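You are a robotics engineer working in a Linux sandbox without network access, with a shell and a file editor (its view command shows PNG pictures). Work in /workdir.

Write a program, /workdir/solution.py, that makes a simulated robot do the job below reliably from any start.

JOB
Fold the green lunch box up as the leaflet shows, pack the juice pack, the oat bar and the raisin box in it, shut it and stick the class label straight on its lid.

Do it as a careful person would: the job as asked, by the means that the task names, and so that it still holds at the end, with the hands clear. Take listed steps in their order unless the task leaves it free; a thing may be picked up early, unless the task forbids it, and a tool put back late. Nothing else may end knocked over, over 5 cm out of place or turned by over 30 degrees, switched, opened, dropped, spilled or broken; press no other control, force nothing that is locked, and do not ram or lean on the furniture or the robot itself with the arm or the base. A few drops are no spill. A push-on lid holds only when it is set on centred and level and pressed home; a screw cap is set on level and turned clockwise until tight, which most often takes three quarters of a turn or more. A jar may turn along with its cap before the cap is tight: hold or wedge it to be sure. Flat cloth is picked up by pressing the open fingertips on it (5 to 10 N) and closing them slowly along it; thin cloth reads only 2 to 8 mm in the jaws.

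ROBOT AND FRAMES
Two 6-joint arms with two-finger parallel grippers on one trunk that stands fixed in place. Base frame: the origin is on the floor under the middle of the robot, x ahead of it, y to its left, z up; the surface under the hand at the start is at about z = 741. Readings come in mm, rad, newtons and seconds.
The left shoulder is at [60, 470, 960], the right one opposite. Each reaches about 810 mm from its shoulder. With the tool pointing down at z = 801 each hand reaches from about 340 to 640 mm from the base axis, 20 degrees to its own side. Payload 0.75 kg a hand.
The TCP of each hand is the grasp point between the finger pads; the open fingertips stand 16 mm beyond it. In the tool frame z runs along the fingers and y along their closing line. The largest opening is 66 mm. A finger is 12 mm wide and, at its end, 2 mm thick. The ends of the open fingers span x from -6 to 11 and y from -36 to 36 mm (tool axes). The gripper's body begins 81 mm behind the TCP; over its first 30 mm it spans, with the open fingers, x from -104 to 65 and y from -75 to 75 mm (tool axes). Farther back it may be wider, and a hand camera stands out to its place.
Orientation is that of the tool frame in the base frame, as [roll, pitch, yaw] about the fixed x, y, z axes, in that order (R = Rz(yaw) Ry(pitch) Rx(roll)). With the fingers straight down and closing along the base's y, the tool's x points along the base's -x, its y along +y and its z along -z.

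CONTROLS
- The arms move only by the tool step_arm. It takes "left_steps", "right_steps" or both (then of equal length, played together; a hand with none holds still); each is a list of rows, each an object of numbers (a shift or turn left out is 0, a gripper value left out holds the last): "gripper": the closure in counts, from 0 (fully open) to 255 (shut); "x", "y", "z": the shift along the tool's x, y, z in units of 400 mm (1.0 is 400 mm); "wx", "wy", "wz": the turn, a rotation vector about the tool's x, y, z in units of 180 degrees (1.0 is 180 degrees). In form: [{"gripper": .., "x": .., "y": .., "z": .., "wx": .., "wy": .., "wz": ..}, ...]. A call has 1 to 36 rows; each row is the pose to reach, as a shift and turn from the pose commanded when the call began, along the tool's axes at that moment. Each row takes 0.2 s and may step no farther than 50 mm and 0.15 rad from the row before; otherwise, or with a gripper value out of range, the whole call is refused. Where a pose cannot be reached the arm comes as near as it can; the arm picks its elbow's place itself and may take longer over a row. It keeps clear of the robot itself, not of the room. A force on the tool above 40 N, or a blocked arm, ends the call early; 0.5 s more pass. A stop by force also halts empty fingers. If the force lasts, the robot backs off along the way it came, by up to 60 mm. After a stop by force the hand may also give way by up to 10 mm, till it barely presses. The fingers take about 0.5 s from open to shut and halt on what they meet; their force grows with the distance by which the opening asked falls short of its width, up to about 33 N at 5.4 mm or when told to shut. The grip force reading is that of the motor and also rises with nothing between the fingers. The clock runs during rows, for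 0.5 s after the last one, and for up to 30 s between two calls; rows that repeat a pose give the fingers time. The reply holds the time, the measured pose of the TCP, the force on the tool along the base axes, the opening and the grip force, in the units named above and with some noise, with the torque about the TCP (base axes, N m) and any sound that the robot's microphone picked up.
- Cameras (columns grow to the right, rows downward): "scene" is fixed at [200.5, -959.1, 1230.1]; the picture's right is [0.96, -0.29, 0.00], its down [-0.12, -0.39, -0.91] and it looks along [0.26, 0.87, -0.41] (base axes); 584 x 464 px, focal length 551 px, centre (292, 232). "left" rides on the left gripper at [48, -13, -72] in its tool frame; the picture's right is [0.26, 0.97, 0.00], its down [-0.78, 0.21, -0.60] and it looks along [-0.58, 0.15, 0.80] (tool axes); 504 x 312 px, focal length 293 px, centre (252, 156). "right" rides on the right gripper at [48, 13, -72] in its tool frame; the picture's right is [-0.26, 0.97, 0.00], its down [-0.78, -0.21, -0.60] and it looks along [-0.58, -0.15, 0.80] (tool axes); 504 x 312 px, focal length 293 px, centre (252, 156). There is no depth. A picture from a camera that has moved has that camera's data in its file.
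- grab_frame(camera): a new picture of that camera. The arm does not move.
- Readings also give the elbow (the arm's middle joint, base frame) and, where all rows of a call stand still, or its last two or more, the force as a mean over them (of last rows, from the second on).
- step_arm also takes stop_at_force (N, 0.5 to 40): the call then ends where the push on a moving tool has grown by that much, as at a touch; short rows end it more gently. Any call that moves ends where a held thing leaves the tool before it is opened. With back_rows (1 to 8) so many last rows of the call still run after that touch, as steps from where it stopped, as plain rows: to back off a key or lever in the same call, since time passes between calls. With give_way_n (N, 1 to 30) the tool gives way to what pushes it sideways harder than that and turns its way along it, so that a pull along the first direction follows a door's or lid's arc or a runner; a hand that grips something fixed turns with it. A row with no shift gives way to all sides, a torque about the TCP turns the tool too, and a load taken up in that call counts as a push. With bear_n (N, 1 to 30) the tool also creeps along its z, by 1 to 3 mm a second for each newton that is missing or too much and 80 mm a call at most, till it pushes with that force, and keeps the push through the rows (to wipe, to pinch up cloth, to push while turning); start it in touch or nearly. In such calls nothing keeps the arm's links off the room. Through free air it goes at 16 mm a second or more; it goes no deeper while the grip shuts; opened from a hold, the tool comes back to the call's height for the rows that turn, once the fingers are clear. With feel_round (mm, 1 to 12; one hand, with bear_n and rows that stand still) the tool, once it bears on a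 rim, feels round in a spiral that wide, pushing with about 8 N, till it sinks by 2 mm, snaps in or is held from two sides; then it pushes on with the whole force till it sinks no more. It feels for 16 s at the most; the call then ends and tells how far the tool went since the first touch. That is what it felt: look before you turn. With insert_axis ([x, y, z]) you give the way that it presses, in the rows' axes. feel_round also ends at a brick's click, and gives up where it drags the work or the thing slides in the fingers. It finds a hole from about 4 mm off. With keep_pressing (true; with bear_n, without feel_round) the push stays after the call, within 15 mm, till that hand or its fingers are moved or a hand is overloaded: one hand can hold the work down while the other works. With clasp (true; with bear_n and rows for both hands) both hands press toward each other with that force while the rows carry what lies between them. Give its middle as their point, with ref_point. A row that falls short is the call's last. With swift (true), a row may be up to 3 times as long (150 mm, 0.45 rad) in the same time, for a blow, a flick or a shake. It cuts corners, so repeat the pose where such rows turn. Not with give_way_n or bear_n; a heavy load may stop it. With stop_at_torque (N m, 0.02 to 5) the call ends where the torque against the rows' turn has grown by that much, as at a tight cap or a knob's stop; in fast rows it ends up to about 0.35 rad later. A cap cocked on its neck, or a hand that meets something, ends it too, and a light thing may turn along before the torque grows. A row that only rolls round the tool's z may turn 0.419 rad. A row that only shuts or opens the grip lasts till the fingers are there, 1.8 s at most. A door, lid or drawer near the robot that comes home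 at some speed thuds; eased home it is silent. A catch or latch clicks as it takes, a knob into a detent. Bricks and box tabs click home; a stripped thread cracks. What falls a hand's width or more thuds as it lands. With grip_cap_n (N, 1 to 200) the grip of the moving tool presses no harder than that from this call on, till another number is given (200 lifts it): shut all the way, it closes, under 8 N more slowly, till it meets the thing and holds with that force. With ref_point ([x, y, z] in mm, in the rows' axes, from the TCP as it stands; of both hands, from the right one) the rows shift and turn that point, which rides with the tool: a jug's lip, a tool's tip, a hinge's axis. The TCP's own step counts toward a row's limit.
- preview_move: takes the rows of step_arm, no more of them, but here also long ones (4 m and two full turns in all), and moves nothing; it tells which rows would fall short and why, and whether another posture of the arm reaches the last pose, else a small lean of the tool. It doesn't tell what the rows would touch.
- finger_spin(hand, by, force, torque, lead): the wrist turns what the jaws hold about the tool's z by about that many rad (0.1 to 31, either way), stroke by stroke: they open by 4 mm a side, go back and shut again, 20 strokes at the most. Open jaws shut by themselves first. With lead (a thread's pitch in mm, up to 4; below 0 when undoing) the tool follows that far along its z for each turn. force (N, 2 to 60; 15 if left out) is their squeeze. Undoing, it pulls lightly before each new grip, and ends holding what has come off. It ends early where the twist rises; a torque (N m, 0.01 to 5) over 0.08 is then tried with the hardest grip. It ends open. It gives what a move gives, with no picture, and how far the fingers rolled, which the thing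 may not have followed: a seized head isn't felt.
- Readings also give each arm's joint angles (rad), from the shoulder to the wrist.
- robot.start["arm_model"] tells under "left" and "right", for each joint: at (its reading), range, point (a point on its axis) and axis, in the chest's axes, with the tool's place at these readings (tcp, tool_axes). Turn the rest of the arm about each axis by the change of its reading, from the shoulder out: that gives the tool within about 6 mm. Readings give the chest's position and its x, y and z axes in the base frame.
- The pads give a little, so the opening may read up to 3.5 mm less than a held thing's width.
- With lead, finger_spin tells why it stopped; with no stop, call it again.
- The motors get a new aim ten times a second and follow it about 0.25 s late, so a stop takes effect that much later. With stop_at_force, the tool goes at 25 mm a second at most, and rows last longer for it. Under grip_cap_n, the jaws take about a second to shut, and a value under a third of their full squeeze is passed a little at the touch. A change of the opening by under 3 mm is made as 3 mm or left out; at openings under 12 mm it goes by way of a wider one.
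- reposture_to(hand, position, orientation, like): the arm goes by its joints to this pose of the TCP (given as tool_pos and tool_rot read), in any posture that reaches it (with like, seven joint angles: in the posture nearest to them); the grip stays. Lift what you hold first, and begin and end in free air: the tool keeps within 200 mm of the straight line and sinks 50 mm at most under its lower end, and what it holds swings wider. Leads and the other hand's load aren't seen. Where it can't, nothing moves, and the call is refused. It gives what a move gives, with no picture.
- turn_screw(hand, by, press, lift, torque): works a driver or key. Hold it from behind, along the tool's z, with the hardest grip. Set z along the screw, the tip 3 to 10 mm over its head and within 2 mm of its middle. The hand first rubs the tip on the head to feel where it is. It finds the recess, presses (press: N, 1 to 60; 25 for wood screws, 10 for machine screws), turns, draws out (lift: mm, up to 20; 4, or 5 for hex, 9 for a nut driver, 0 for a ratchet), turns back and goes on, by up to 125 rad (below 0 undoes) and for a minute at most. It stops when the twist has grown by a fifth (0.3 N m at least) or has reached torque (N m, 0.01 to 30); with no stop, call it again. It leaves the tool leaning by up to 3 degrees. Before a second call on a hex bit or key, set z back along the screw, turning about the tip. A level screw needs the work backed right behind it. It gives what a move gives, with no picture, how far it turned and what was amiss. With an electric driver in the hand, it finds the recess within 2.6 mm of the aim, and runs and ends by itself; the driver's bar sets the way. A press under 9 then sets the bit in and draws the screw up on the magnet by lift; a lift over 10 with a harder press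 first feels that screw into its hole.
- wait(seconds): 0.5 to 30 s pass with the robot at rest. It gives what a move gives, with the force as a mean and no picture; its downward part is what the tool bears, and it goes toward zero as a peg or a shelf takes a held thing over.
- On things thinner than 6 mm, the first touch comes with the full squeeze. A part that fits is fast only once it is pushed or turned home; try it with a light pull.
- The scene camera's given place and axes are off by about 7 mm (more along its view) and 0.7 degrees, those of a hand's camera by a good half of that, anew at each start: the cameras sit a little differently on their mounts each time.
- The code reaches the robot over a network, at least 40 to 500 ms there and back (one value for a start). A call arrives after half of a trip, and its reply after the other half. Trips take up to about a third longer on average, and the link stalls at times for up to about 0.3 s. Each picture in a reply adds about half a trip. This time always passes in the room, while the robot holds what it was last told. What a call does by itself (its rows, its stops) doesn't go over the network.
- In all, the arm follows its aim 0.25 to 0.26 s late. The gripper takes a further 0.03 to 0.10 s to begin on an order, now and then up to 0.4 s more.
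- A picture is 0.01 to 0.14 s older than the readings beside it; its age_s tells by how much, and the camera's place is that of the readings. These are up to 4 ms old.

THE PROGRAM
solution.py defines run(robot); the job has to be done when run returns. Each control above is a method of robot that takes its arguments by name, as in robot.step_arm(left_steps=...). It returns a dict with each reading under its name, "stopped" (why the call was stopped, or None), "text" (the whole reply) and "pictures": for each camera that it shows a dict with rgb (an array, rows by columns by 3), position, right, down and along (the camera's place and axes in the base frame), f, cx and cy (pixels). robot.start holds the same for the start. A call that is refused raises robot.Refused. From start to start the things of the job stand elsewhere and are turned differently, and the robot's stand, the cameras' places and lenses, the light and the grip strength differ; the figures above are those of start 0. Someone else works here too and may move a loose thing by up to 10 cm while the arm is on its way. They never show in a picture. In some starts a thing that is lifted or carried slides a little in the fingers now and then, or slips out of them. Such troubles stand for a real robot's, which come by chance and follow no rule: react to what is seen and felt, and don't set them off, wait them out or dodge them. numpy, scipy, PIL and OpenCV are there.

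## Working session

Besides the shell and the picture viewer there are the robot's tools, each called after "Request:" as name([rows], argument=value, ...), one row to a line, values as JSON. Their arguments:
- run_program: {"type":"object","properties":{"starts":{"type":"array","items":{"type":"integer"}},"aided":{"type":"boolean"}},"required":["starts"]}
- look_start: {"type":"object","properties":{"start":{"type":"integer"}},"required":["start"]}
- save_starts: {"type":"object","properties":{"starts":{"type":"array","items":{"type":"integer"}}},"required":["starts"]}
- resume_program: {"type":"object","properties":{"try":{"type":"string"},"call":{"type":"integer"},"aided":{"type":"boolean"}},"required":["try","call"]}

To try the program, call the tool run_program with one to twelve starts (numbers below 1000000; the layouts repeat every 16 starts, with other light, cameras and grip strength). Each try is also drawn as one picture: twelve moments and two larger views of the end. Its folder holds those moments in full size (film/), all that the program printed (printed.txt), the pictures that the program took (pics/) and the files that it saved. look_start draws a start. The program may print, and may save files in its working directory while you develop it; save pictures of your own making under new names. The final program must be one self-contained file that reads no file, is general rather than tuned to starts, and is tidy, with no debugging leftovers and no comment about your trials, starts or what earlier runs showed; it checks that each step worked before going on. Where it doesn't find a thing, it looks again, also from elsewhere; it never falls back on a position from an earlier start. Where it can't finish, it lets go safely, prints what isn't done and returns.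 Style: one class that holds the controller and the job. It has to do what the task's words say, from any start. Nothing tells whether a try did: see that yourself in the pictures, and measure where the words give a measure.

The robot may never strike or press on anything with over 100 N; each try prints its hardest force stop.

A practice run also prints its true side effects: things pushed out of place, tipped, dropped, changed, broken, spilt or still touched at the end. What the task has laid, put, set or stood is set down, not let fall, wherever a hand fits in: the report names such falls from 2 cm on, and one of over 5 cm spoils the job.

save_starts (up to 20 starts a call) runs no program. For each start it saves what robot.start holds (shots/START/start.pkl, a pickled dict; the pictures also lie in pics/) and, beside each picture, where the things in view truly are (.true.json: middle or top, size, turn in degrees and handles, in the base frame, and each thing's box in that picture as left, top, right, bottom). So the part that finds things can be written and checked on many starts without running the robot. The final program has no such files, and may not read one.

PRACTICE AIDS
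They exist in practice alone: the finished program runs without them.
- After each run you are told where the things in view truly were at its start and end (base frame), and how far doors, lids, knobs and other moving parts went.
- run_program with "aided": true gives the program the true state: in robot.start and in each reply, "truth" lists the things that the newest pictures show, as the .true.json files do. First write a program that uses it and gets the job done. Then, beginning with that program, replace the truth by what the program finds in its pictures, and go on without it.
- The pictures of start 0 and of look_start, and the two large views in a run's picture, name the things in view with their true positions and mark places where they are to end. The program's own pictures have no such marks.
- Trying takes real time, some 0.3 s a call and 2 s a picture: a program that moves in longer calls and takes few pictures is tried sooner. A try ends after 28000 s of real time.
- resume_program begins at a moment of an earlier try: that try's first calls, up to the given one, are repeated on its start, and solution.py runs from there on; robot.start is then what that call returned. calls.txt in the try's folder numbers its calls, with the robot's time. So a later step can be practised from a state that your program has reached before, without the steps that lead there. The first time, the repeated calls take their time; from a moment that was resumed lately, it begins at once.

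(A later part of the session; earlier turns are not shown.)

```bash
cd /workdir && cat dev/src/60_fold.py
```

```text
    # ---- Folding ----

    def across(self, name, along=0.0, flip=1, pitch=0.0, base=None):
        """Gives a maker of waypoints in the plane across a crease.

        Its point is (outward, upward) from the crease, and its lean is the direction from the
        fingertips to the wrist, counted like the crease's angle. Pitch leans the hand along the crease.
        """
        panel = self.panels[name]
        base = self.panel_poses()[panel.parent] if base is None else base
        plane = np.array([panel.out, Z])

        def waypoint(point, lean, opening, finger=0):
            back = polar(1, lean) @ plane
            origin = panel.pivot + along * panel.axis + point @ plane + 4.9 * abs(sin(pitch)) * back
            pose = frame(origin, -back * cos(pitch) - panel.axis * sin(pitch), flip * polar(1, lean + 90) @ plane)
            return self.at_tip(base @ pose, opening, finger * flip)
        return waypoint

    def carried_by(self, name):
        return [key for key, panel in self.panels.items() if self.panels[name].index in panel.chain]

    def pose_of(self, name, angles):
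        return self.panel_poses(self.bent(angles))[name]

    @staticmethod
    def spring_back(peak):
        """The angle that a crease keeps of the largest that it was bent to."""
        return 0.64 * peak - 7

    @staticmethod
    def there_and_back(pose, there, back):
        """The poses on the way through some key rows of numbers, and those on the way on through some more."""
        return [pose(*row) for row in through(*there)], [pose(*row) for row in through(there[-1], *back)]

    def grip_legs(self, name, edge, heading, flip, poses, back=(), slacks=(), axis=None, depth=17.0, opening=30.0):
        """Takes a panel by its faces at a point of its edge, with the wrist toward heading, and leads it through poses.

        With slack, the hand stays behind the panel by that angle about the axis, and only the outer fingertip pushes it.
        """
        grip = frame(vec(*edge, CARD / 2), -vec(*polar(1, heading), 0), flip * Z)
        first = poses[0] @ grip
        first[:3, 3] = apply(self.panel_poses()[name], grip[:3, 3])
        aside = first @ shift(-flip * np.clip((first[2, 3] - self.state[TABLE] - 12) / 2, 5, opening / 2) * Y)
        reach = min(depth, (aside[2, 3] - self.state[TABLE] - 4) / max(-first[2, 2], 0.01))
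        grip = grip @ shift(depth * Z)
        axis = self.panels[name].axis if axis is None else axis
        behind = shift(-CARD / 2 * Z) @ grip
        lead = [self.at_tip(pose @ turn(axis, -slack, behind[:3, 3]) @ behind, 4 + depth * sin(min(slack, 90)) + slack / 15, OUTER * flip)
                if slack else self.at_tip(pose @ grip, 0) for pose, slack in itertools.zip_longest(poses, slacks)]
        return dict(enter=[self.at_tip(aside @ shift(ahead * Z), wide, OUTER * flip)
                           for ahead, wide in ((-50, opening + 20), (-12, opening), (reach, opening))],
                    grip=[self.at_tip(blend(first @ shift(reach * Z), poses[0] @ grip, 0.7), 9), lead[0]],
                    lead=lead[1:],
                    ease=[self.at_tip(pose @ grip, 0) for pose in back],
                    leave=[self.at_tip([*poses, *back][-1] @ grip @ shift(-out * Z), wide)
                           for out, wide in ((0, 12), (0, 24), (depth + 12, 24), (depth + 55, OPEN))])

    def lead(self, legs, push=0.0, early=False):
        """Runs the legs of a grip on a panel's faces, with a push (N) where it turns back. False if the fingers missed the card."""
        self.move(legs['enter'], stride=12)
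        self.move(legs['grip'], stride=8, dwell=2)
        if not 1.0 < self.width() < 5.0:
            self.move(legs['enter'][::-1], stride=15)
            return False
        self.move(legs['lead'], push=push * early)
        self.move(legs['lead'][-1:] * 2, push=push)
        self.wait(SETTING_TIME)
        self.move(legs['ease'] + legs['leave'])
        return True

    def bending(self, name, plan, variants, moving=None, push=0.0, early=False, **more):
        """The stroke that takes a panel so far over that it springs back to where it is wanted."""
        def act(legs, peak, **_):
            self.expect({name: self.spring_back(peak) if self.lead(legs, push, early) else self.angle(name)})
        return Stroke(f'fold the {name}', plan, act, variants, moving or self.carried_by(name), **more)

    def sliding(self, places):
        """Slides the box along places by its front wall."""
        now = self.angle('front')

        def plan(angles, x, lean, flip):
            poses = [self.pose_of('front', {'front': a}) for a in spread(*angles, 6)]
            poses += list(standing(places, self.state[TABLE]) @ inv(self.footing()) @ poses[-1])
            return self.grip_legs('front', (x, -112.7), lean - 90, flip, poses, depth=24)

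        def act(legs, **_):
            if self.lead(legs):
                self.state = self.placed(places[-1])
            self.expect({'front': max(now, 45)}, 25)

        angles = [(now, max(now, 87))] if now > 50 else [(max(now, 39), 90), (62, 90), (55, 60)] if now > 16 else ()
        return Stroke('slide the box', plan, act, choices(angles=angles, x=(28, -28), lean=(0, 25, -25), flip=(1, -1)), self.panels)

    def dragging(self, places):
        """Drags the box along places under the fingertips; it cannot be turned that way."""
        def plan(y, flip):
            poses = standing(places, self.state[TABLE]) @ frame(vec(0, y, CARD), -Z, flip * X)
            return dict(enter=[self.at_tip(shift(height * Z) @ poses[0], OPEN) for height in (80, 8, 1)],
                        lead=[self.at_tip(pose, OPEN) for pose in poses],
                        leave=[self.at_tip(shift(height * Z) @ poses[-1], OPEN) for height in (5, 90)])

        def act(legs, **_):
            self.move(legs['enter'], stride=15)
            self.move(legs['lead'][:1], push=10, dwell=1)
            self.move(legs['lead'], stride=15, push=10)
            self.move(legs['leave'])
            self.state = self.placed(places[-1])
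            self.review(slide=20)

        return Stroke('drag the box', plan, act, choices(y=(30, 0), flip=(1, -1)))

    def pinching(self, name, alongs):
        """Bends a flat panel up: one finger pins the card behind the crease, the other lifts the edge."""
        dips = (2.4, 2.0, 2.8, 1.5, 2.4, 3.3, 1.0, 2.0)
        dip = dips[self.tries[f'lift the {name}'] % len(dips)]

        def plan(tilt, short=0.0, **place):
            at = self.across(name, base=self.footing(), **place)
            length, angle = self.panels[name].length, max(self.angle(name), 0)
            slant = min(angle + dip, 16)
            lean = 90 + angle - slant
            heel = vec(-4.6, CARD / 2)
            span = length * (cos(slant) - 0.06 * sin(slant)) - heel[0]
            wide = min(span + 4, OPEN)
            return dict(enter=[at(heel + polar(height, lean), lean, wide, INNER) for height in (75, 6 + length * sin(slant))],
                        touch=[at(heel + polar(1, lean), lean, wide, INNER)],
                        press=[at(heel, lean, wide, INNER)],
                        lift=[at(heel, a, span - short - 5 - 3.3 * ((a - lean + 15) // 22), INNER)
                              for a in (lean, lean, *spread(lean, 90 + tilt, 7.6))],
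                        leave=[at(heel + (0, 3), 85 + tilt, span - 4, INNER), at(heel + (0, 6), 110, wide, INNER),
                               at(heel + (15, 0) + polar(80, 110), 110, OPEN, INNER)])

        def act(legs, **variant):
            push = 22 if self.angle(name) < 5 else 16
            self.move(legs['enter'], stride=15)
            self.settle(legs['enter'][-1], 1.2)
            with contextlib.suppress(Setback):
                self.move(legs['touch'], stride=4)
                self.move(legs['press'], dwell=2, push=push)
                miss = apply(self.tool(), TIP) - apply(legs['press'][0][0], TIP)
                legs = plan(short=miss @ self.footing()[:3, :3] @ self.panels[name].out, **variant)
                self.move(legs['lift'], swing=8, push=0.8 * push)
                self.wait(SETTING_TIME / 2)
            self.move(legs['leave'])
            self.expect({name: 28}, 25, slide=6)

        return Stroke(f'lift the {name}', plan, act, choices(tilt=(50, 40), along=alongs, pitch=(0, 12, -12), flip=(1, -1)), self.carried_by(name))

    def raising_front(self):
        def plan(peak, start, x, lean, flip):
            ways = self.there_and_back(lambda angle: self.pose_of('front', {'front': angle}),
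                                       [[max(self.angle('front'), start)], [peak]], [[88]])
            return self.grip_legs('front', (x, -112.7), lean - 90, flip, *ways)

        if self.angle('front') < 19:
            return self.pinching('front', (40, -40))
        return self.bending('front', plan, choices(peak=(147, 140), start=(38, 62), x=(35, -35), lean=(0, 25, -25), flip=(1, -1)), push=20)

    def raising_back(self, side):
        """The back wall has no free edge, so it is led by an ear."""
        x, ear = SIDES[side], f'{side} back ear'

        def plan(peak, lean, flip):
            start = max(self.angle('back') + 3, 18)
            ways = self.there_and_back(lambda wall, angle: self.pose_of(ear, {'back': wall, ear: angle}),
                                       [(start, max(self.angle(ear), 64 - 1.2 * start)), (90, 5), (peak, -12)], [(85, 5)])
            return self.grip_legs(ear, (133 * x, 102), 90 - x * lean, flip, *ways, depth=22)

        if self.angle(ear) + self.angle('back') < 27:
            return self.pinching(ear, (-78 * x,))
        return self.bending('back', plan, choices(peak=(145, 142), lean=(35, 42), flip=(1, -1)), push=18,
                            swept=self.sweep(self.carried_by('lid'), [{'back': angle} for angle in range(8, 140, 6)]))

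    def turning_ear(self, name):
        """While the ear is turned, the far end of its wall is pressed on the table, so that the box does not turn along."""
        wall = self.panels[name].parent
        x, y = self.panels[name].out[0], self.panels[wall].out[1]

        def plan(peak, lean, flip):
            footing = self.footing()
            ways = self.there_and_back(
                lambda angle, upright, heel: footing @ turn(-x * Y, heel, 100 * x * X) @ inv(footing) @ self.pose_of(name, {name: angle, wall: upright}),
                [(self.angle(name), self.angle(wall), 0), (90, 80, 3), (peak, 80, 6)], [(95, 87, 2), (self.spring_back(peak), 84, 0)])
            edge = np.interp(lean, (0, 40), (131, 145)) * x, np.interp(lean, (0, 40), (103.5, 95.5)) * y
            return self.grip_legs(name, edge, y * (90 - x * lean), flip, *ways, depth=20)

        peaks, leans = ((142,), (10, 25, -5)) if wall == 'front' else ((130, 120, 110), (45, 43, 50))
        return self.bending(name, plan, choices(peak=peaks, lean=leans, flip=(1, -1)))

    def heeling(self, side):
        """Heels the tray over on the crease of a side wall, by the front ear, so that the table bends the crease."""
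        x, outer, ear = SIDES[side], self.panels[f'{side} outer'], f'{side} front ear'

        def plan(peak, lean, flip):
            footing, now = self.footing(), (self.angle('front'), self.angle(ear))
            ways = self.there_and_back(
                lambda wall, angle, heel: footing @ turn(-outer.axis, heel, outer.pivot) @ inv(footing) @ self.pose_of(ear, {'front': wall, ear: angle}),
                [(*now, 0), (90, 90, 0), (90, 90, peak)], [(90, 90, 0), (85, now[1], 0)])
            return self.grip_legs(ear, (125 * x, -107), -90 - x * lean, flip, *ways, depth=32)

        return self.bending(f'{side} outer', plan, choices(peak=(53,), lean=(0, -10), flip=(1, -1)), self.panels, push=8,
                            support=170 * x * X[None], swept=self.sweep(self.carried_by('back'), [{}], [turn(-outer.axis, a, outer.pivot) for a in range(10, 60, 6)]))

    def creasing(self, side):
        """Takes a side wall so deep that the fingers span its two upper creases, and bends the lowest one alone."""
        name = f'{side} outer'

        def plan(peak, **place):
            at, angle, rest = self.across(name, **place), self.angle(name), self.spring_back(peak) + 2
            lean = max(angle + 3, 28)

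            def under(depth, gap):
                return at(np.maximum(polar(123, angle) - polar(depth, lean) - polar(gap, lean + 90), 1), lean, OPEN, OUTER)

            def holding(angle, opening=0, radius=45):
                return at(polar(radius, angle), angle, opening)

            return dict(enter=[under(-45, 8), under(-8, 14), under(78, np.clip(angle - 15, 5, 14))],
                        grip=[holding(lean + 7, 6), holding(lean + 7)],
                        lead=[holding(a) for a in spread(lean + 7, peak, 6)],
                        ease=[holding(a) for a in spread(peak, rest, 6)],
                        leave=[holding(rest, 14), holding(rest, 36), holding(rest, 36, 135), holding(rest, OPEN, 175)])

        x = SIDES[side]
        return self.bending(name, plan, choices(peak=(94,), along=(6 * x,), pitch=(0, 10 * x), flip=(1, -1)))

    def rolling(self, side):
        """Curls a side wall up by its edge, pushes it down inside with one fingertip, and squeezes and leans it into its slots.

        On the way the push passes from the outer fingertip to the inner one. Meanwhile the jaws move alone and drag the box inward,
        which keeps the wall up.
        """
        names = [f'{side} {part}' for part in ('outer', 'top', 'inner')]
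        x, inner = SIDES[side], names[-1]

        def plan(pitch, flip):
            keys = np.vstack([through((66, 4, 4, 0), (88, 17, 15, 0), (85, 38, 17, 0)),
                              (86, 44, 19, 8.5), (86, 50, 21, 17), through((86, 56, 23, 25), (87, 54, 36, 100), spacing=25)])
            legs = self.grip_legs(inner, (221 * x, 0), 90 - x * (90 + pitch), flip,
                                  [self.pose_of(inner, dict(zip(names, key))) for key in keys], slacks=keys[:, 3], depth=27)
            del legs['leave']
            at = self.across(names[0], 0, flip, x * pitch, self.footing())
            low = self.across(names[0], 6 * x, flip, x * (pitch + 4), self.footing())

            def pushing(slope, out):
                tip = vec(-4, 63.5) + polar(out, 180 + slope)
                return at(tip, 88, 4 - tip[0], INNER)

            return dict(legs, swap=[at(vec(-33, 64), 77, 7, OUTER), at(vec(-40, 63.5), 102, 7, INNER), at(vec(-40, 63), 102, 62, INNER),
                                    at(vec(-40, 59), 84, 62, INNER), at(vec(-40, 52), 86, 62, INNER)],
                        push=[pushing(22, 40), pushing(40, 44), pushing(55, 46)],
                        squeeze=[at(vec(-3.4, 18), 90, 0)],
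                        regrip=[low(vec(-4, 16), 90, opening) for opening in (14, 0)],
                        lean=[(low(vec(-8, 16), 90 + lean, 8 + 40 * sin(lean), INNER)[0], 0) for lean in np.arange(4, 37, 3.5)],
                        leave=[low(vec(4, height), 90, OPEN, OUTER) for height in (22, 110)])

        def act(legs, **_):
            clicks = self.clicks
            self.move(legs['enter'], stride=12)
            self.move(legs['grip'], stride=8, dwell=2)
            held = sum(opening == 0 for _, opening in legs['lead'])
            self.move(legs['lead'][:held])
            self.insist(legs['lead'][held - 1:held + 3], push=8, dwell=1)
            self.bear_down(legs['lead'][held + 3:] + legs['swap'] + legs['push'], 14, stride=3.5, swing=5, dwell=1)
            self.insist(legs['squeeze'], stride=8, dwell=3, push=10)
            for _ in range(16):
                if self.width() > 10:
                    self.wait(5)
            if 6 < self.width() < 10:
                self.insist(legs['regrip'], dwell=2)
                self.insist(legs['regrip'][-1:], dwell=3, push=20)
                for i, (pose, _) in enumerate(legs['lean']):
                    latched = self.clicks >= clicks + 2
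                    self.insist([(pose, 0)], swing=0.1, push=21 + 1.2 * i)
                    if latched:
                        break
                self.insist([(pose, self.width() + 20)], dwell=3, push=self.push / 2)
            self.insist(legs['leave'])
            if self.clicks >= clicks + 2:
                self.done.add(side)
                self.state = self.bent({name: 89 for name in names + ['front', 'back', f'{side} front ear', f'{side} back ear']})
            self.review([(['front'], 60, 92), (['back'], 60, 92)], slide=15)

        return Stroke(f'lock the {side} wall', plan, act, choices(pitch=(22, 26), flip=(x, -x)), names + ['front'])

    def tray_strokes(self):
        """The strokes that can come next in folding the tray."""
        if self.angle('front') < 50 and self.angle('back') < 40:
            return [self.raising_front()]
        if self.angle('back') < 40:
            return [self.raising_back(side) for side in SIDES if self.angle(f'{side} back ear') > max(self.angle(f'{s} back ear') for s in SIDES) - 10]
        strokes = []
        for side in SIDES:
            ears = [name for name in (f'{side} front ear', f'{side} back ear') if self.angle(name) < 52]
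            if ears:
                strokes += map(self.turning_ear, ears)
            elif self.angle(f'{side} outer') < 33:
                strokes.append(self.heeling(side) if self.angle(f'{side} outer') < 15 else self.creasing(side))
        return strokes or [self.rolling(side) for side in SIDES if side not in self.done]

    def righting(self):
        """Nudges the back wall upright by the flap; let go slowly, it stays some degrees steeper for a while."""
        def plan(x, lean, flip):
            grip = frame(vec(x, 250, 0), -vec(*polar(1, 90 - np.sign(x) * lean), 0), flip * Z)
            low, high = (self.pose_of('flap', {'back': angle}) @ grip for angle in (self.angle('back') - 7, 84))
            low[:3, :3] = high[:3, :3] = blend(low, high, 0.5)[:3, :3]
            out = self.at_tip(low @ shift(-70 * Z), OPEN, OUTER * flip)
            low, high = (self.at_tip(pose, OPEN, OUTER * flip) for pose in (low, high))
            return dict(enter=[out, low], lead=[high, low], leave=[out])

        def act(legs, **_):
            self.move(legs['enter'])
            self.move(legs['lead'], stride=14)
            self.move(legs['leave'])
            self.state = self.bent({'back': 70})

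        return Stroke('right the back wall', plan, act, choices(x=(55, -55), lean=(0, 35, 70), flip=(1, -1)), self.carried_by('back'))

    def sweep(self, names, angles, poses=(np.eye(4),)):
        """Points (in the box frame) that these panels pass, with the creases at each of the angles and the box at each of the poses."""
        others = set(self.panels) - set(names)
        points = apply(inv(self.footing()), np.vstack([self.cloud(self.box_bodies(self.bent(some), others)) for some in angles]))
        return thinned(np.vstack([apply(pose, points) for pose in poses]), 16)
```

```bash
cd /workdir && cat dev/src/70_pack.py dev/src/80_shut.py; cat dev/harness.py dev/build.py; cat /tmp/t.py /tmp/p.py; cat dev/last_test.py; cat dev/o.sh dev/mall.sh
```

```text
    # ---- Packing ----

    @staticmethod
    def hold_on(name, pitch):
        """Where the fingertips hold a piece of food, in its own frame: they close across it, and the hand leans toward its -y end."""
        top = FOOD[name][0][2] / 2
        return frame(vec(0, 6 * sin(pitch), max(top - 17, 5.5 - top)), vec(0, sin(pitch), -cos(pitch)), X)

    def grasp(self, name, legs):
        """Closes the fingers gently on a piece of food. If they miss it, they withdraw."""
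        self.move(legs['enter'], stride=15)
        self.move(legs['grip'], stride=OPEN, dwell=12, grip_cap_n=GENTLE_GRIP)
        if not self.holds(name):
            self.move(legs['enter'][::-1], stride=15, grip_cap_n=FULL_GRIP)
            raise Setback(f'the fingers missed the {name}')

    def holds(self, name):
        return abs(self.width() - FOOD[name][0][0]) < 6

    def taking(self, name, hand, pitch):
        def plan(end, skew):
            held, width = self.things[name].pose @ turn(Z, end + skew) @ self.hold_on(name, pitch), FOOD[name][0][0]
            return dict(enter=[self.at_tip(shift(height * Z) @ held @ shift(-back * Z), min(width + 26, OPEN))
                               for height, back in ((30, 50), (0, 25), (0, 0))],
                        grip=[self.at_tip(held, 0)], leave=[self.at_tip(shift(height * Z) @ held, 0) for height in (12, 80)])

        def act(legs, **_):
            self.grasp(name, legs)
            self.load = [(self.things.pop(name).body, shift(TIP) @ inv(self.hold_on(name, pitch)))]
            self.move(legs['leave'], stride=12)
            return legs

        return Stroke(f'take the {name}', plan, act, choices(skew=(0, 12, -12), end=(0, 180)), touching=[name], hands=[hand], subject=name)

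    def laying(self, name, hand, pitch):
        """The juice and the raisins go to the ends, with the hand tilted away from the wall; the bar goes between them."""
        size = FOOD[name][0]

        def plan(x):
            tilt = 11 * np.sign(x) * (abs(x) > 30)
            held = self.footing() @ shift(vec(x, 4, CARD + (size[2] + size[0] * abs(sin(tilt))) / 2)) @ turn(-Y, tilt) @ self.hold_on(name, pitch)
            above = [shift(self.footing()[:3, :3] @ way) @ held for way in (vec(-x / 4, -12, 85), vec(-x / 8, -4, 62), vec(-x / 10, -4, 45))]
            return dict(enter=[self.at_tip(pose, 0) for pose in above + [held]],
                        leave=[self.at_tip(pose, size[0] + 8) for pose in [held] + above[::-1]])

        def act(legs, x):
            if not self.holds(name):
                raise Slipped(f'the {name} is gone')
            self.move(legs['enter'], stride=12, dwell=1)
            self.move(legs['leave'][:1], stride=OPEN, dwell=3, grip_cap_n=FULL_GRIP)
            self.load, self.packed[name] = [], x
            self.move(legs['leave'], stride=15)
            self.review()

        places = [x for x in (51, -51) if all(x * other < 0 for other in self.packed.values())]
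        return Stroke(f'pack the {name}', plan, act, choices(x=places or [-self.packed['juice pack'] / 20]), hands=[hand])

    def pack(self, name):
        self.seek(name)
        ways = {way: self.laying(name, *way) for way in itertools.product(HANDS, (19, 15, 24)) if self.choose(self.taking(name, *way))}
        laying = self.get_ready(list(ways.values()))[0]
        way = next(way for way, stroke in ways.items() if stroke is laying)
        self.perform(self.taking(name, *way), may_shift=False)
        self.perform(laying, may_shift=False)

    # ---- Shutting ----

    def turning_wing(self, side, leans):
        """Like an ear, a wing is turned with the box pressed on the table. The more the hand leans, the later it meets the flap."""
        x, name = SIDES[side], f'{side} wing'

        def plan(peak, lean, flip):
            footing = self.footing()
            ways = self.there_and_back(
                lambda angle, lid, heel: footing @ turn(-x * Y, heel, vec(100 * x, 0, 130)) @ inv(footing) @ self.pose_of(name, {name: angle, 'lid': lid}),
                [(self.angle(name), self.angle('lid'), 0), (self.angle(name) + 15, 0, 3), (peak, 0, 4)], [(self.spring_back(peak), 0, 0)])
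            return self.grip_legs(name, (np.interp(lean, (0, 35), (130, 137)) * x, np.interp(lean, (30, 90), (196, 182))), 90 - x * lean, flip, *ways, depth=20)

        variants = [dict(peak=np.interp(variant['lean'], (0, 30, 45, 60, 90), (105, 132, 141, 146, 150)), **variant)
                    for variant in choices(lean=leans, flip=(1, -1))]
        return self.bending(name, plan, variants, [name, 'flap', 'lid'], push=12, early=True)

    def curling_flap(self):
        def plan(peak, lid, lean, flip):
            ways = self.there_and_back(lambda lid, angle: self.pose_of('flap', {'lid': lid, 'flap': angle}),
                                       [(self.angle('lid'), self.angle('flap')), (lid, peak)], [(0, self.spring_back(peak))])
            return self.grip_legs('flap', (0.7 * lean, 271.3), 90 - lean, flip, *ways, depth=24)

        return self.bending('flap', plan, choices(peak=(100,), lid=(-10,), lean=(0, 30, -30), flip=(1, -1)), push=6, early=True)

    def tucking(self):
        """One fingertip pushes the flap down; then the jaws straddle its crease and lead the lid down till the flap is inside.

        The flap is bent no more than it must be, as only its spring against the front wall keeps the lid shut.
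        """
        def plan(**place):
            def at(lid, *waypoint):
                return self.across('flap', base=self.pose_of('lid', {'lid': lid}), **place)(*waypoint)

            def pushing(lid, angle, lean, opening):
                return at(lid, polar(34, angle) + polar(CARD / 2, angle - 90), lean, opening, INNER)

            def leading(lid, lean, opening):
                return at(lid, vec(-32, -CARD / 2), lean, opening, OUTER)

            return dict(enter=[at(10, vec(height, 10), -20, 56, INNER) for height in (80, 35)],
                        push=[pushing(*key) for key in ((10, 60, -20, 56), (12, 88, -25, 56), (15, 108, -34, 50))],
                        lead=[leading(*key) for key in ((18, -36, 41), (26, -36, 41), (34, -36, 41), (44, -36, 41), (54, -36, 37), (61, -36, 37),
                                                        (68, -36, 37), (73, -55, 41), (77, -85, 41), (83, -95, 41), (90, -102, 41))],
                        leave=[at(90, vec(-32, -70), -90, 41, OUTER)])

        def act(legs, **_):
            self.move(legs['enter'], stride=15)
            self.insist(legs['push'], stride=5, dwell=1)
            self.bear_down(legs['lead'], 10, stride=5, dwell=1)
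            self.insist(legs['lead'][-1:], push=14)
            self.wait(SETTING_TIME)
            self.insist(legs['leave'], stride=10)
            self.state = self.bent({'flap': 90})
            self.expect({'lid': 90}, 2)

        return Stroke('shut the lid', plan, act, choices(along=(0,), pitch=(0, 20, -20), flip=(1, -1)), self.carried_by('lid'))


import builtins,pickle,base64,zlib,time,traceback
np.set_printoptions(precision=1,suppress=True,linewidth=220)
MOCK=None
_out=open('out.txt','w')
def print(*a): builtins.print(*a,file=_out,flush=True)
TN={'front':'front wall','back':'back wall','lid':'lid','flap':'tuck flap'}
for _s in SIDES:
    TN.update({f'{_s} front ear':f'{_s} front ear',f'{_s} back ear':f'{_s} back ear',f'{_s} outer':f'{_s} outer wall',f'{_s} top':f'{_s} wall top',f'{_s} inner':f'{_s} inner wall',f'{_s} wing':f'{_s} lid wing'})
def abbr(n): return ''.join(w[0] for w in n.split()) if ' ' in n else {'lid':'lid'}.get(n,n[:2])
class Spy:
    def __init__(s,r): s.r=r; s.start=r.start; s.Refused=r.Refused; s.n=0; s.truth={}; s.new={}; s.note(r.start); s.log=[]
    def note(s,L):
        s.new={t['name'].replace('green lunch box ',''):t for t in L.get('truth') or []}; s.truth.update(s.new)
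    def __getattr__(s,name):
        def call(**k):
            L=getattr(s.r,name)(**k); s.n+=1; s.note(L)
            if name!='grab_frame':
                extra=[l for l in L['text'].split('\n') if not l.startswith(('left_','right_','t:','chest','left joints','right joints','stops so far'))]
                if extra: print('  !',s.n,' '.join(extra).split(';')[0][:110])
            return L
        return call
KEEP=('aim','adrift','push','variant','command','friction','opening','hand','things','casts','state','covariance','load','workers','table','memory','clicks','done','tries','packed')
class Dev(LunchBoxJob):
    verbose=0; cheat=False
    def __init__(s,robot):
        super().__init__(Spy(robot)); s.obs=[]; s.pics={}; s.ck={}
        if CKPT:
            d=pickle.loads(zlib.decompress(base64.b85decode(CKPT))); s.robot.n=d.pop('n'); s.robot.truth=d.pop('truth'); s.__dict__.update(d)
    def mark(s,name):
        s.ck[name]=pickle.dumps(dict({k:getattr(s,k) for k in KEEP if hasattr(s,k)},n=s.robot.n,truth=s.robot.truth)); print('== MARK',name,s.robot.n,'t',s.reply['t'],'cpu',round(time.process_time()))
    def prepare(s,cam,pic):
        v=super().prepare(cam,pic); v.n=s.robot.n
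        s.pics[v.n,cam]=dict(pic={k:x for k,x in pic.items() if k!='rgb'},reply={k:x for k,x in s.reply.items() if k not in('pictures','truth','text','arm_model')},truth=s.robot.new,state=s.state.copy())
        return v
    def brief(s,T=None):
        T=s.robot.new if T is None else T; b=T.get('green lunch box'); o=''
        if b: o='d%s %.1f t%s '%(apply(inv(s.footing()),vec(*b['centre'])-1.5*Z),wrap(b['yaw']-s.state[YAW]),b['tilt'])
        return o+' '.join('%s=%.0f'%(abbr(n),T[t]['now']) for n,t in TN.items() if t in T and abs(T[t]['now']-s.angle(n))>1.5)
    def observe(s,views,doubts=(),*a,**k):
        s.obs.append(dict(views=[(v.n,v.camera) for v in views],doubts=doubts,a=a,k=k,state=s.state.copy(),cov=s.covariance.copy(),things=pickle.dumps({n:(t.body.corners,t.pose) for n,t in s.things.items()}),casts={c:[np.median(x,0)] if x else [] for c,x in s.casts.items()},truth=dict(s.robot.truth)))
        old=s.state.copy(); ok=super().observe(views,doubts,*a,**k); T={}
        for v in views: T.update(s.pics[v.n,v.camera]['truth'])
        s.obs[-1].update(after=s.state.copy(),seen=T,ok=ok)
        print('obs%d'%(len(s.obs)-1),views[-1].n,''.join(v.camera[0] for v in views),'ok' if ok else 'FAIL','%d/%d'%s.quality[::-1],'mv %.0f %.0f'%(norm((s.state-old)[:2]),(s.state-old)[YAW]),' '.join('%s:%.0f'%(abbr(n) if n!='floor' else 'tip',s.angle(n)) for n,p in s.panels.items() if abs(s.state-old)[p.index]>2),'|',s.brief(T))
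        if s.cheat:
            for n,t in TN.items():
                if t in T and abs(T[t]['now']-s.angle(n))>3: s.state[s.panels[n].index]=T[t]['now']
        return ok
    chunk=0
    def move(s,w,*a,**k):
        if s.chunk and len(w)>s.chunk+2:
            p=k.get('push',0); p0=s.push
            for i in range(0,len(w),s.chunk): s.move(w[i:i+s.chunk],*a,**dict(k,push=p and p0+(p-p0)*min(1,(i+s.chunk)/len(w))))
            return
        try: super().move(w,*a,**k)
        finally:
            if s.verbose:
                R=s.footing()[:3,:3]
                print('  mv',s.robot.n,'err',(apply(s.tool(),TIP)-apply(w[-1][0],TIP))@R,'F',(np.array(s.reply[s.hand+'_contact_force'])@R).round(),'w %.0f/%.1f %.0f'%(w[-1][1],s.width(),s.reply[s.hand+'_gripper_force']),'p%.0f'%s.push,*([np.int32(1000*(s.read_joints(s.hand)-s.aim[s.hand])),''.join('-0+'[int(round(f))+1] for f in s.friction[s.hand])] if s.verbose>1 else []))
            if s.trace: s.S('  >')
    trace=False; shown={}
    def S(s,tag,all=False):
        s.robot.grab_frame(camera='scene'); T=s.robot.truth; b=T['green lunch box']; o=[]
        for n,t in TN.items():
            if t in T and abs(T[t]['now']-s.shown.get(n,0))>1.5: o.append('%s=%.0f'%(abbr(n),T[t]['now'])); s.shown[n]=T[t]['now']
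        if o or tag!='  >': print(tag,s.robot.n,'t%.0f w%.1f p%.0f'%(s.reply['t'],s.width(),s.push),'box %.0f %.0f'%tuple(apply(inv(s.footing()),vec(*b['centre']))[:2]),round(wrap(b['yaw']-s.state[YAW])),b['tilt'],*o)
    def perform(s,*strokes,**k):
        def spy(st):
            def act(legs,**v):
                d=s.state[:3]-SHOULDER[s.hand]
                print('DO',s.robot.n,'t%.0f'%s.reply['t'],st.name,st.plan.__qualname__.split('.')[1],s.hand[0],*[x if isinstance(x,str) else np.int32(x) for x in v.values()],'@%.0f %.0f %.0f'%(*s.state[:2],wrap(s.state[YAW])),'r%.0f/%.0f'%(norm(d[:2]),wrap(s.state[YAW]-bearing(d))))
                if MOCK: MOCK.doing=st.name
                return st.act(legs,**v)
            return st._replace(act=act)
        return super().perform(*map(spy,strokes),**k)
    def why(s,st,hand='left',chart=True):
        make,variants,moving=st.plan,st.variants,st.moving
        R=np.arange(260,661,50); A=np.arange(-180,180,10); M=np.full((len(R),len(A)),-1.); PP=s.panel_poses()
        for v in variants:
            poses,_=s.course(make(**v)); B=[(b,p) for p in poses for b in [s.lens[hand]]+s.gripper]
            g={n:s.gap(B,apply(PP[n],s.panels[n].body.cloud)) for n in s.panels if n not in moving}; g['table']=min(apply(p,b.corners)[:,2].min() for b,p in B)-s.state[TABLE]
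            bad={n:round(x) for n,x in g.items() if x<1}
            if bad: print(*v.values(),bad); continue
            mv=np.array([[s.footing(s.placed((60+r,SHOULDER[hand][1],a))) for a in A] for r in R])@inv(s.footing())
            for b in(1,-1): M=np.maximum(M,s.joint_room(s.inverse(hand,mv[:,:,None]@np.array(poses),b)))
        d=s.state[:3]-SHOULDER[hand]; print('    -180     -90      0        90   now r %.0f yaw %.0f'%(norm(d[:2]),wrap(s.state[YAW]-bearing(d))))
        for r,m in zip(R,M):
            if chart and m.max()>0: print(r,''.join('#' if x>.15 else '+' if x>0 else '.' for x in m))
    def check_things(s):
        T=s.robot.truth; o=''
        for n,t in s.things.items():
            k={'feeder':'class label'}.get(n,n)
            if k in T: o+=' %s %s %.1f'%(n[:3],t.pose[:3,3]-T[k]['centre'],wrap(bearing(t.pose[:,0])-T[k]['yaw'],180))
        print('things',o)
    def angles(s,cam='scene'):
        s.snap(cam); T=s.robot.truth; print('   now',' '.join('%s=%.0f'%(abbr(n),T[t]['now']) for n,t in TN.items() if t in T and abs(T[t]['now'])>2))
def run(robot):
    j=Dev(robot)
    try: test(j)
    except Exception as e: print(*['%s:%d'%(f.name,f.lineno) for f in traceback.extract_tb(e.__traceback__)][1:],repr(e))
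    finally:
        j.mark('end'); pickle.dump(dict(obs=j.obs,pics=j.pics,ck=j.ck),open('log.pkl','wb'))
# usage: build.py [try mark] < test.py
import sys,glob,pickle,base64,zlib
src=''.join(open(f).read() for f in sorted(glob.glob('/workdir/dev/src/*.py')))
ck=''
if len(sys.argv)>2:
    d=glob.glob(f'/workdir/runs/{sys.argv[1]}*')[0]; b=pickle.load(open(d+'/log.pkl','rb'))['ck'][sys.argv[2]]
    ck=base64.b85encode(zlib.compress(b)).decode(); print('resume',d.split('/')[-1],pickle.loads(b)['n'])
t=sys.stdin.read(); open('/workdir/dev/last_test.py','w').write(t)
s=src+'\nCKPT=%r\n'%ck+open('/workdir/dev/harness.py').read()+t
compile(s,'s','exec'); open('/workdir/solution.py','w').write(s)
def st(j,tag,*names):
    j.snap('scene'); T=j.robot.truth; b=T['green lunch box']
    print(tag,j.robot.n,'w%.1f'%j.width(),'box',apply(inv(j.footing()),vec(*b['centre']))[:2].round(),round(wrap(b['yaw']-j.state[YAW])),b['tilt'],*['%s=%.1f'%(abbr(n),T[TN[n]]['now']) for n in TN if any(k in n for k in names)],(np.array(j.reply[j.hand+'_contact_force'])@j.footing()[:3,:3]).round())
def tray(j,n=36,until=None,most=2):
    j.tries.clear()
    for k in range(n):
        S=j.tray_strokes()
        if not S or until and until in S[0].name: return
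        if any(c>(5 if s.startswith('lift') else most) for s,c in j.tries.items() if 'box' not in s): return print('GIVE UP',dict(j.tries))
        j.perform(*S); j.mark('s%d'%j.robot.n)
def items(j):
    T=j.robot.truth; b=T['green lunch box']; B=shift(vec(*b['centre'])-1.5*Z)@turn(Z,b['yaw'])
    print('items',*['%s %s %.0f t%s;'%(n[:3],apply(inv(B),vec(*T[n]['centre'])).round(),wrap(T[n]['yaw']-b['yaw'],180),T[n]['tilt']) for n in list(FOOD)+['class label'] if n in T and norm(vec(*T[n]['centre'])-b['centre'])<150])
def traced(j,r,chunk=0):
    def act(legs,**v):
        j.variant=v; j.trace=True; j.chunk=chunk
        try: r.act(legs,**v)
        finally: j.trace=False; j.chunk=0
    return r._replace(act=act)
def items(j):
    T=j.robot.truth; b=T['green lunch box']; B=shift(vec(*b['centre'])-1.5*Z)@turn(Z,b['yaw'])
    print('items',*['%s %s %.0f t%s;'%(n[:3],apply(inv(B),vec(*T[n]['centre'])).round(),wrap(T[n]['yaw']-b['yaw'],180),T[n]['tilt']) for n in list(FOOD)+['class label'] if n in T and norm(vec(*T[n]['centre'])-b['centre'])<150])
def traced(j,r,chunk=0):
    def act(legs,**v):
        j.variant=v; j.trace=True; j.chunk=chunk
        try: r.act(legs,**v)
        finally: j.trace=False; j.chunk=0
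    return r._replace(act=act)
def test(j):
    j.cheat=True
    for k in range(5):
        S=[j.turning_wing(s,(60,48)) for s in SIDES if j.angle(s+' wing')<76]+[j.turning_wing(s,(15,30,0)) for s in SIDES if j.angle(s+' wing')<40]
        if not S: break
        j.perform(*[traced(j,s,12) for s in S])
    j.mark('wings')
    j.perform(traced(j,j.curling_flap())); j.mark('curl')
    j.perform(traced(j,j.tucking())); j.wait(30); j.S('later'); j.wait(30); j.S('later')
#!/bin/bash
# o.sh [pattern-to-drop] : out.txt of the latest run(s)
n=$(ls /workdir/runs | sort | tail -1 | cut -d_ -f1)
for d in /workdir/runs/${n}_*; do echo "# $(basename $d)"; grep -Ev "${1:-^obs.* ok }" $d/out.txt | cut -c1-${W:-200} | head -${N:-70}; done
#!/bin/bash
# all layouts on the mock; summary only
cd /workdir; rm -f /tmp/mo_*.txt
printf '%s\n' ${@:-$(seq 0 15) 18 34 21 22 23 40 26 42 27 44 45 30 46 31} | xargs -P2 -I{} sh -c 'OMP_NUM_THREADS=1 OPENBLAS_NUM_THREADS=1 python dev/mock.py {} > /tmp/mo_{}.txt 2>&1'
for i in ${@:-$(seq 0 15) 18 34 21 22 23 40 26 42 27 44 45 30 46 31}; do f=/tmp/mo_$i.txt; echo "$(head -1 $f) strokes $(grep -c ^DO $f) slides $(grep -c sliding $f) $(grep 'MARK end' $f | cut -d' ' -f5,6) $(grep -Eo '[A-Za-z]*(Setback|Error)\(.*' $f | tail -1)"; done
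```

```bash
cd /workdir && cat dev/mock.py dev/ed.py dev/core.py; cat /tmp/crop.py; ls runs | tail -12; nproc; cat runs/090*/out.txt | tail -12
```

```text
# mock.py start... : runs solution.py's test on a kinematic stand-in (no physics, predictions are believed)
import sys,os,pickle,glob,json,time
D='/tmp/mock'+sys.argv[1]; os.makedirs(D,exist_ok=True); os.chdir(D)
def one(i):
    G={}; exec(compile(open('/workdir/solution.py').read(),'/workdir/solution.py','exec'),G); globals().update({k:v for k,v in G.items() if k not in('print','__builtins__')})
    J=G['LunchBoxJob']; T={}
    for f in glob.glob(f'/workdir/shots/{i}/pics/*.true.json'):
        for t in json.load(open(f))['things']: T[t['name']]=t
    class R:
        class Refused(Exception): pass
        def __init__(s):
            s.start=pickle.load(open(f'/workdir/shots/{i}/start.pkl','rb')); s.start['truth']=list(T.values()); s.L=dict(s.start,text='t:',truth=[]); j=J(s); s.cmd=j.command; s.q=j.aim; s.pics=0
        def put(s,h):
            P=s.cmd[h]; s.L=dict(s.L,**{h+'_tool_pos':list(P[:3,3]),h+'_tool_rot':list(Rotation.from_matrix(P[:3,:3]).as_euler('xyz')),h+'_joint angles':np.insert(s.q[h]*JOINT_SIGN[h],2,0)}); return s.L
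        def goto(s,h,P,near):
            s.cmd[h]=P; s.q[h]=min((J.inverse(h,[P],b)[0] for b in(1,-1)),key=lambda q:norm(q-near))
        def reposture_to(s,hand,position,orientation,like):
            P=shift(position);P[:3,:3]=Rotation.from_euler('xyz',orientation).as_matrix(); s.goto(hand,P,np.delete(like,2)*JOINT_SIGN[hand]); return s.put(hand)
        def step_arm(s,**k):
            for h in HANDS:
                B=s.cmd[h]
                for r in k.get(h+'_steps',[]):
                    P=B@shift(400*vec(r['x'],r['y'],r['z']))@turn(180*vec(r['wx'],r['wy'],r['wz']))
                    if max(norm(P[:3,3]-s.cmd[h][:3,3])/50,norm(turn_between(P,s.cmd[h]))/8.59)>1+2*k.get('swift',0): raise s.Refused('row too long')
                    s.goto(h,P,s.q[h]); s.L['t']=round(s.L['t']+.2,1); s.L['text']='heard: click' if s.doing.startswith('lock') else 't:'; s.L[h+'_gripper_width']=max(8 if s.doing.startswith('lock') else next((v[0][0] for n,v in FOOD.items() if n in s.doing),s.min_w),66*(1-r['gripper']/255))
                s.put(h)
            return s.L
        min_w=2.2; doing=''
        def wait(s,**k): return s.L
        def grab_frame(s,camera): s.pics+=1; return dict(pictures=s.start['pictures'])
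    def observe(s,views,*a,**k):
        s.quality=(1,1)
        if not s.tries and not G['CKPT']: b=T['green lunch box']; s.state[:3]=vec(*b['centre'])-1.5*Z; s.state[YAW]=b['yaw']; s.got=1
        return True
    TH=pickle.load(open(f'/workdir/shots/{i}/things.pkl','rb'))
    def P(t): return shift(vec(*t['centre']))@turn(Z,t['yaw'])
    TH.update({n:(corners(*np.outer(FOOD[n][0],(-.5,.5))),P(T[n])) for n in FOOD},feeder=(np.vstack([FEEDER,LABEL]),P(T['class label'])))
    def give(s,n):
        if not s.tries: s.things[n]=SimpleNamespace(body=solid(TH[n][0],14),pose=TH[n][1])
        elif n not in s.things: s.things[n]=getattr(s,'had',{}).get(n) or SimpleNamespace(body=solid(TH[n][0],14),pose=TH[n][1])
        s.had=dict(getattr(s,'had',{}),**s.things); return True
    J.find_leaflet=lambda s,v:give(s,'leaflet'); J.find_label=lambda s,*a:give(s,'feeder'); J.find_food=lambda s,v,n,*a:give(s,n)
    J.observe=observe; prep=J.prepare; cache={}
    J.prepare=lambda s,c,p: cache.get(c) or cache.setdefault(c,prep(s,c,p))
    r=R(); G['MOCK']=r
    if G['CKPT']:
        d=pickle.loads(zlib.decompress(base64.b85decode(G['CKPT']))); r.cmd=d['command']; r.q=d['aim']
        for h in HANDS: r.put(h)
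        r.start=dict(r.L)
    t=time.time(); G['run'](r); o=open('out.txt').read().split('\n')
    print('START',i,'cpu',round(time.time()-t),'pics',r.pics); print('\n'.join(l for l in o if os.environ.get('V') or not l.startswith(('obs','  mv','  !'))))
for i in sys.argv[1:]: one(int(i))
import re,glob
def F(n): return glob.glob(f'/workdir/dev/src/{n}*.py')[0]
def sub(n,a,b):
    s=open(F(n)).read(); assert s.count(a)==1,(s.count(a),a); open(F(n),'w').write(s.replace(a,b))
def put(n,text):
    "replace (or append) whole methods"
    for m in re.split(r'(?m)(?<!@staticmethod\n)^(?=    (?:@staticmethod|def ))',text.strip('\n')+'\n'):
        if not m.strip(): continue
        name=re.search(r'def (\w+)',m).group(1); m=m.rstrip('\n')+'\n\n'
        for f in sorted(glob.glob('/workdir/dev/src/*.py')):
            s=open(f).read(); k=find(name,s)
            if k: open(f,'w').write(s[:k.start()]+m+s[k.end():]); break
        else: open(F(n),'a').write(m)
def find(name,s): return re.search(r'(?ms)^(    @staticmethod\n)?    def %s\(.*?(?=^    (?:@|def |# ----)|^\S|\Z)'%name,s)
def drop(*names):
    for name in names:
        for f in glob.glob('/workdir/dev/src/*.py'):
            s=open(f).read(); k=find(name,s)
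            if k: open(f,'w').write(s[:k.start()]+s[k.end():])
if __name__=='__main__':
    import sys
    for name in sys.argv[1:]:
        for f in glob.glob('/workdir/dev/src/*.py'):
            k=find(name,open(f).read())
            if k: print(k.group(0),end='')
def rep(a,b):
    "replace unique text anywhere"
    hits=[f for f in glob.glob('/workdir/dev/src/*.py') if a in open(f).read()]
    assert len(hits)==1 and open(hits[0]).read().count(a)==1,(hits,a)
    s=open(hits[0]).read(); open(hits[0],'w').write(s.replace(a,b))
import glob,pickle,json,sys,time
SRC=''.join(open(f).read() for f in sorted(glob.glob('/workdir/dev/src/*.py')))
open('/tmp/core_all.py','w').write(SRC)
exec(compile(SRC,'/tmp/core_all.py','exec'))
np.set_printoptions(precision=2,suppress=True,linewidth=200)
def fake(start): return LunchBoxJob(SimpleNamespace(start=start))
def overlay(j,v,state=None,k=2):
    state=j.state if state is None else state
    im=cv2.resize(np.uint8(np.clip(v.rgb,0,255))[...,::-1],None,fx=k,fy=k,interpolation=cv2.INTER_CUBIC)
    P,u,n,w,_=j.edges(v,state,j.panels)
    if len(u):
        o,c=j.match(v,u,n,1)
        for a,oo,cc in zip(u,o,c): cv2.circle(im,tuple(map(int,np.round((a+.5)*k-.5))),1,(0,255,255) if cc>.2 and abs(oo)<2 else (0,0,255),-1)
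    return im
def sheet(ims,cols,out='/tmp/m.png'):
    h=max(i.shape[0] for i in ims);w=max(i.shape[1] for i in ims)
    W=np.zeros((h*((len(ims)+cols-1)//cols),w*min(cols,len(ims)),3),np.uint8)
    for k,i in enumerate(ims): W[h*(k//cols):][:i.shape[0],w*(k%cols):][:,:i.shape[1]]=i
    cv2.imwrite(out,W)
def truth(i):
    T={}
    for f in glob.glob(f'/workdir/shots/{i}/pics/*.true.json'):
        for t in json.load(open(f))['things']: T[t['name']]=t
    return T
class Replay:
    def __init__(s,name):
        s.dir=sorted(glob.glob(f'/workdir/runs/{name}*'))[-1]; s.log=pickle.load(open(s.dir+'/log.pkl','rb')); s.j=fake(next(iter(s.log['pics'].values()))['reply']); s.j.workers=list(HANDS)
    def view(s,n,cam):
        e=s.log['pics'][n,cam]; s.j.reply=e['reply']
        F=sorted(glob.glob(s.dir+'/pics/*.png'),key=lambda f:int(f.split('/')[-1].split('_')[0])); K=list(s.log['pics']); f=F[K.index((n,cam))-len(K)]; assert cam in f.split('/')[-1]
        return s.j.prepare(cam,dict(e['pic'],rgb=cv2.imread(f)[...,::-1]))
    def load(s,k):
        o=s.o=s.log['obs'][k]; j=s.j; j.state=o['state'].copy(); j.covariance=o['cov'].copy(); j.casts={c:list(x)*5 for c,x in o['casts'].items()}
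        j.things={n:SimpleNamespace(body=solid(c),pose=p) for n,(c,p) in pickle.loads(o['things']).items()}
        return [s.view(*v) for v in o['views']]
    def at(s,mark):
        d=pickle.loads(s.log['ck'][mark]); s.j.__dict__.update(d); j=s.j
        for h in HANDS: j.reply=dict(j.reply,**{h+'_joint angles':np.insert(j.aim[h]*JOINT_SIGN[h],2,0)})
        return j
import sys,json,numpy as np
from PIL import Image,ImageDraw
# crop.py run x y z half scale cols n...
run=sys.argv[1]; P=np.array(list(map(float,sys.argv[2:5]))); h=int(sys.argv[5]); sc=float(sys.argv[6]); cols=int(sys.argv[7])
import glob
d=glob.glob(f'/workdir/runs/{run}*')[0]; ims=[]
for n in sys.argv[8:]:
    f=glob.glob(f'{d}/pics/{int(n):03d}_*.png')[0]; J=json.load(open(f[:-3]+'json'))
    k=lambda *a:[J[x] for x in a if x in J][0]
    v=P-np.array(k('position')); z=v@np.array(k('along')); u=k('cx')+k('f')*(v@np.array(k('right')))/z; w=k('cy')+k('f')*(v@np.array(k('down')))/z
    im=Image.open(f).convert('RGB').crop((int(u-h),int(w-h*.8),int(u+h),int(w+h*.8))); im=im.resize((int(im.width*sc),int(im.height*sc)),Image.LANCZOS); ImageDraw.Draw(im).text((2,2),n,fill=(255,255,0)); ims.append(im)
w,hh=ims[0].size; W=Image.new('RGB',(w*cols,hh*((len(ims)+cols-1)//cols)))
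for k,i in enumerate(ims): W.paste(i,(w*(k%cols),hh*(k//cols)))
W.save('/tmp/c.png')
079_start0
080_start0
081_start0
082_start0
083_start0
084_start0
085_start0
086_start0
087_start0
088_start0
089_start0
090_start0
2
  > 545 t1067 w35.4 p0 box 0 -4 0 0 lid=49 fl=124
  > 549 t1070 w36.5 p9 box 0 -3 0 0 lid=57 fl=122
  > 551 t1072 w36.8 p9 box 0 -3 0 0 lid=64
  > 553 t1073 w40.0 p9 box -1 -2 0 0 lid=69 fl=105
  > 557 t1076 w41.8 p10 box -1 -2 0 0 lid=74 fl=102 lw=88
  > 559 t1077 w41.8 p10 box -1 -2 0 0 lid=80 fl=98
  > 561 t1079 w41.8 p10 box -1 -2 0 0 lid=89 fl=90
  > 563 t1080 w41.8 p14 box -2 0 0 0 lid=91 fl=88
obs9 568 sr ok 56/85 mv 5 -0 lid:85 | d[ 0.8  5.  -0.1] 0.3 t0 lid=91 fl=88 lw=89 ro=90
later 570 t1122 w42.0 p0 box 1 5 0 0
later 572 t1153 w42.0 p0 box 1 5 0 0
== MARK end 572 t 1153.0 cpu 16
```

```bash
cd /workdir && ls runs/090*/ runs/090*/film; python3 - <<'E'
import json,glob
T=json.load(open(glob.glob('shots/0/pics/*scene*.true.json')[0]))
T=T if isinstance(T,list) else list(T.values())[0]
for t in T:
    if 'green lunch box ' not in t['name']: print(t)
E
```

```text
runs/090_start0/:
calls.txt
film
film.png
log.pkl
out.txt
pics
printed.txt
solution.py

runs/090_start0/film:
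00_899s.png
01_962s.png
02_980s.png
03_996s.png
04_1021s.png
05_1044s.png
06_1055s.png
07_1064s.png
08_1073s.png
09_1080s.png
10_1091s.png
11_1153s.pngTraceback (most recent call last):
  File "<stdin>", line 4, in <module>
TypeError: 'float' object is not iterable
```

```bash
cd /workdir && python3 - <<'E'
import json,glob
T=json.load(open(glob.glob('shots/0/pics/*scene*.true.json')[0]))
print(T.keys())
for t in T['things']:
    if 'green lunch box ' not in t['name']: print(t)
for k in T:
    if k!='things': print(k,T[k])
E
tail -25 runs/090*/printed.txt | cut -c1-300
```

```text
dict_keys(['time_s', 'things'])
{'name': 'green lunch box', 'centre': [346.0, -134.0, 742.0], 'size': [196.0, 108.0, 3.0], 'yaw': -60.0, 'tilt': 0, 'foot_top_z': [741.0, 744.0], 'box': [174, 269, 298, 335]}
{'name': 'juice pack', 'centre': [426.0, -389.0, 756.0], 'size': [45.0, 78.0, 30.0], 'yaw': 12.0, 'tilt': 0, 'foot_top_z': [741.0, 771.0], 'box': [299, 347, 358, 407]}
{'name': 'oat bar', 'centre': [534.0, -466.0, 749.0], 'size': [32.0, 84.0, 17.0], 'yaw': 138.0, 'tilt': 0, 'foot_top_z': [741.0, 758.0], 'box': [407, 376, 448, 433]}
{'name': 'raisin box', 'centre': [294.0, -412.0, 750.0], 'size': [42.0, 60.0, 18.0], 'yaw': 49.0, 'tilt': 0, 'foot_top_z': [741.0, 759.0], 'box': [205, 387, 263, 432]}
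{'name': 'class label', 'centre': [629.0, 252.0, 816.0], 'size': [60.0, 80.0, 0.0], 'yaw': -122.0, 'tilt': 0, 'foot_top_z': [815.0, 817.0], 'box': [299, 172, 337, 183]}
time_s 0.0
```

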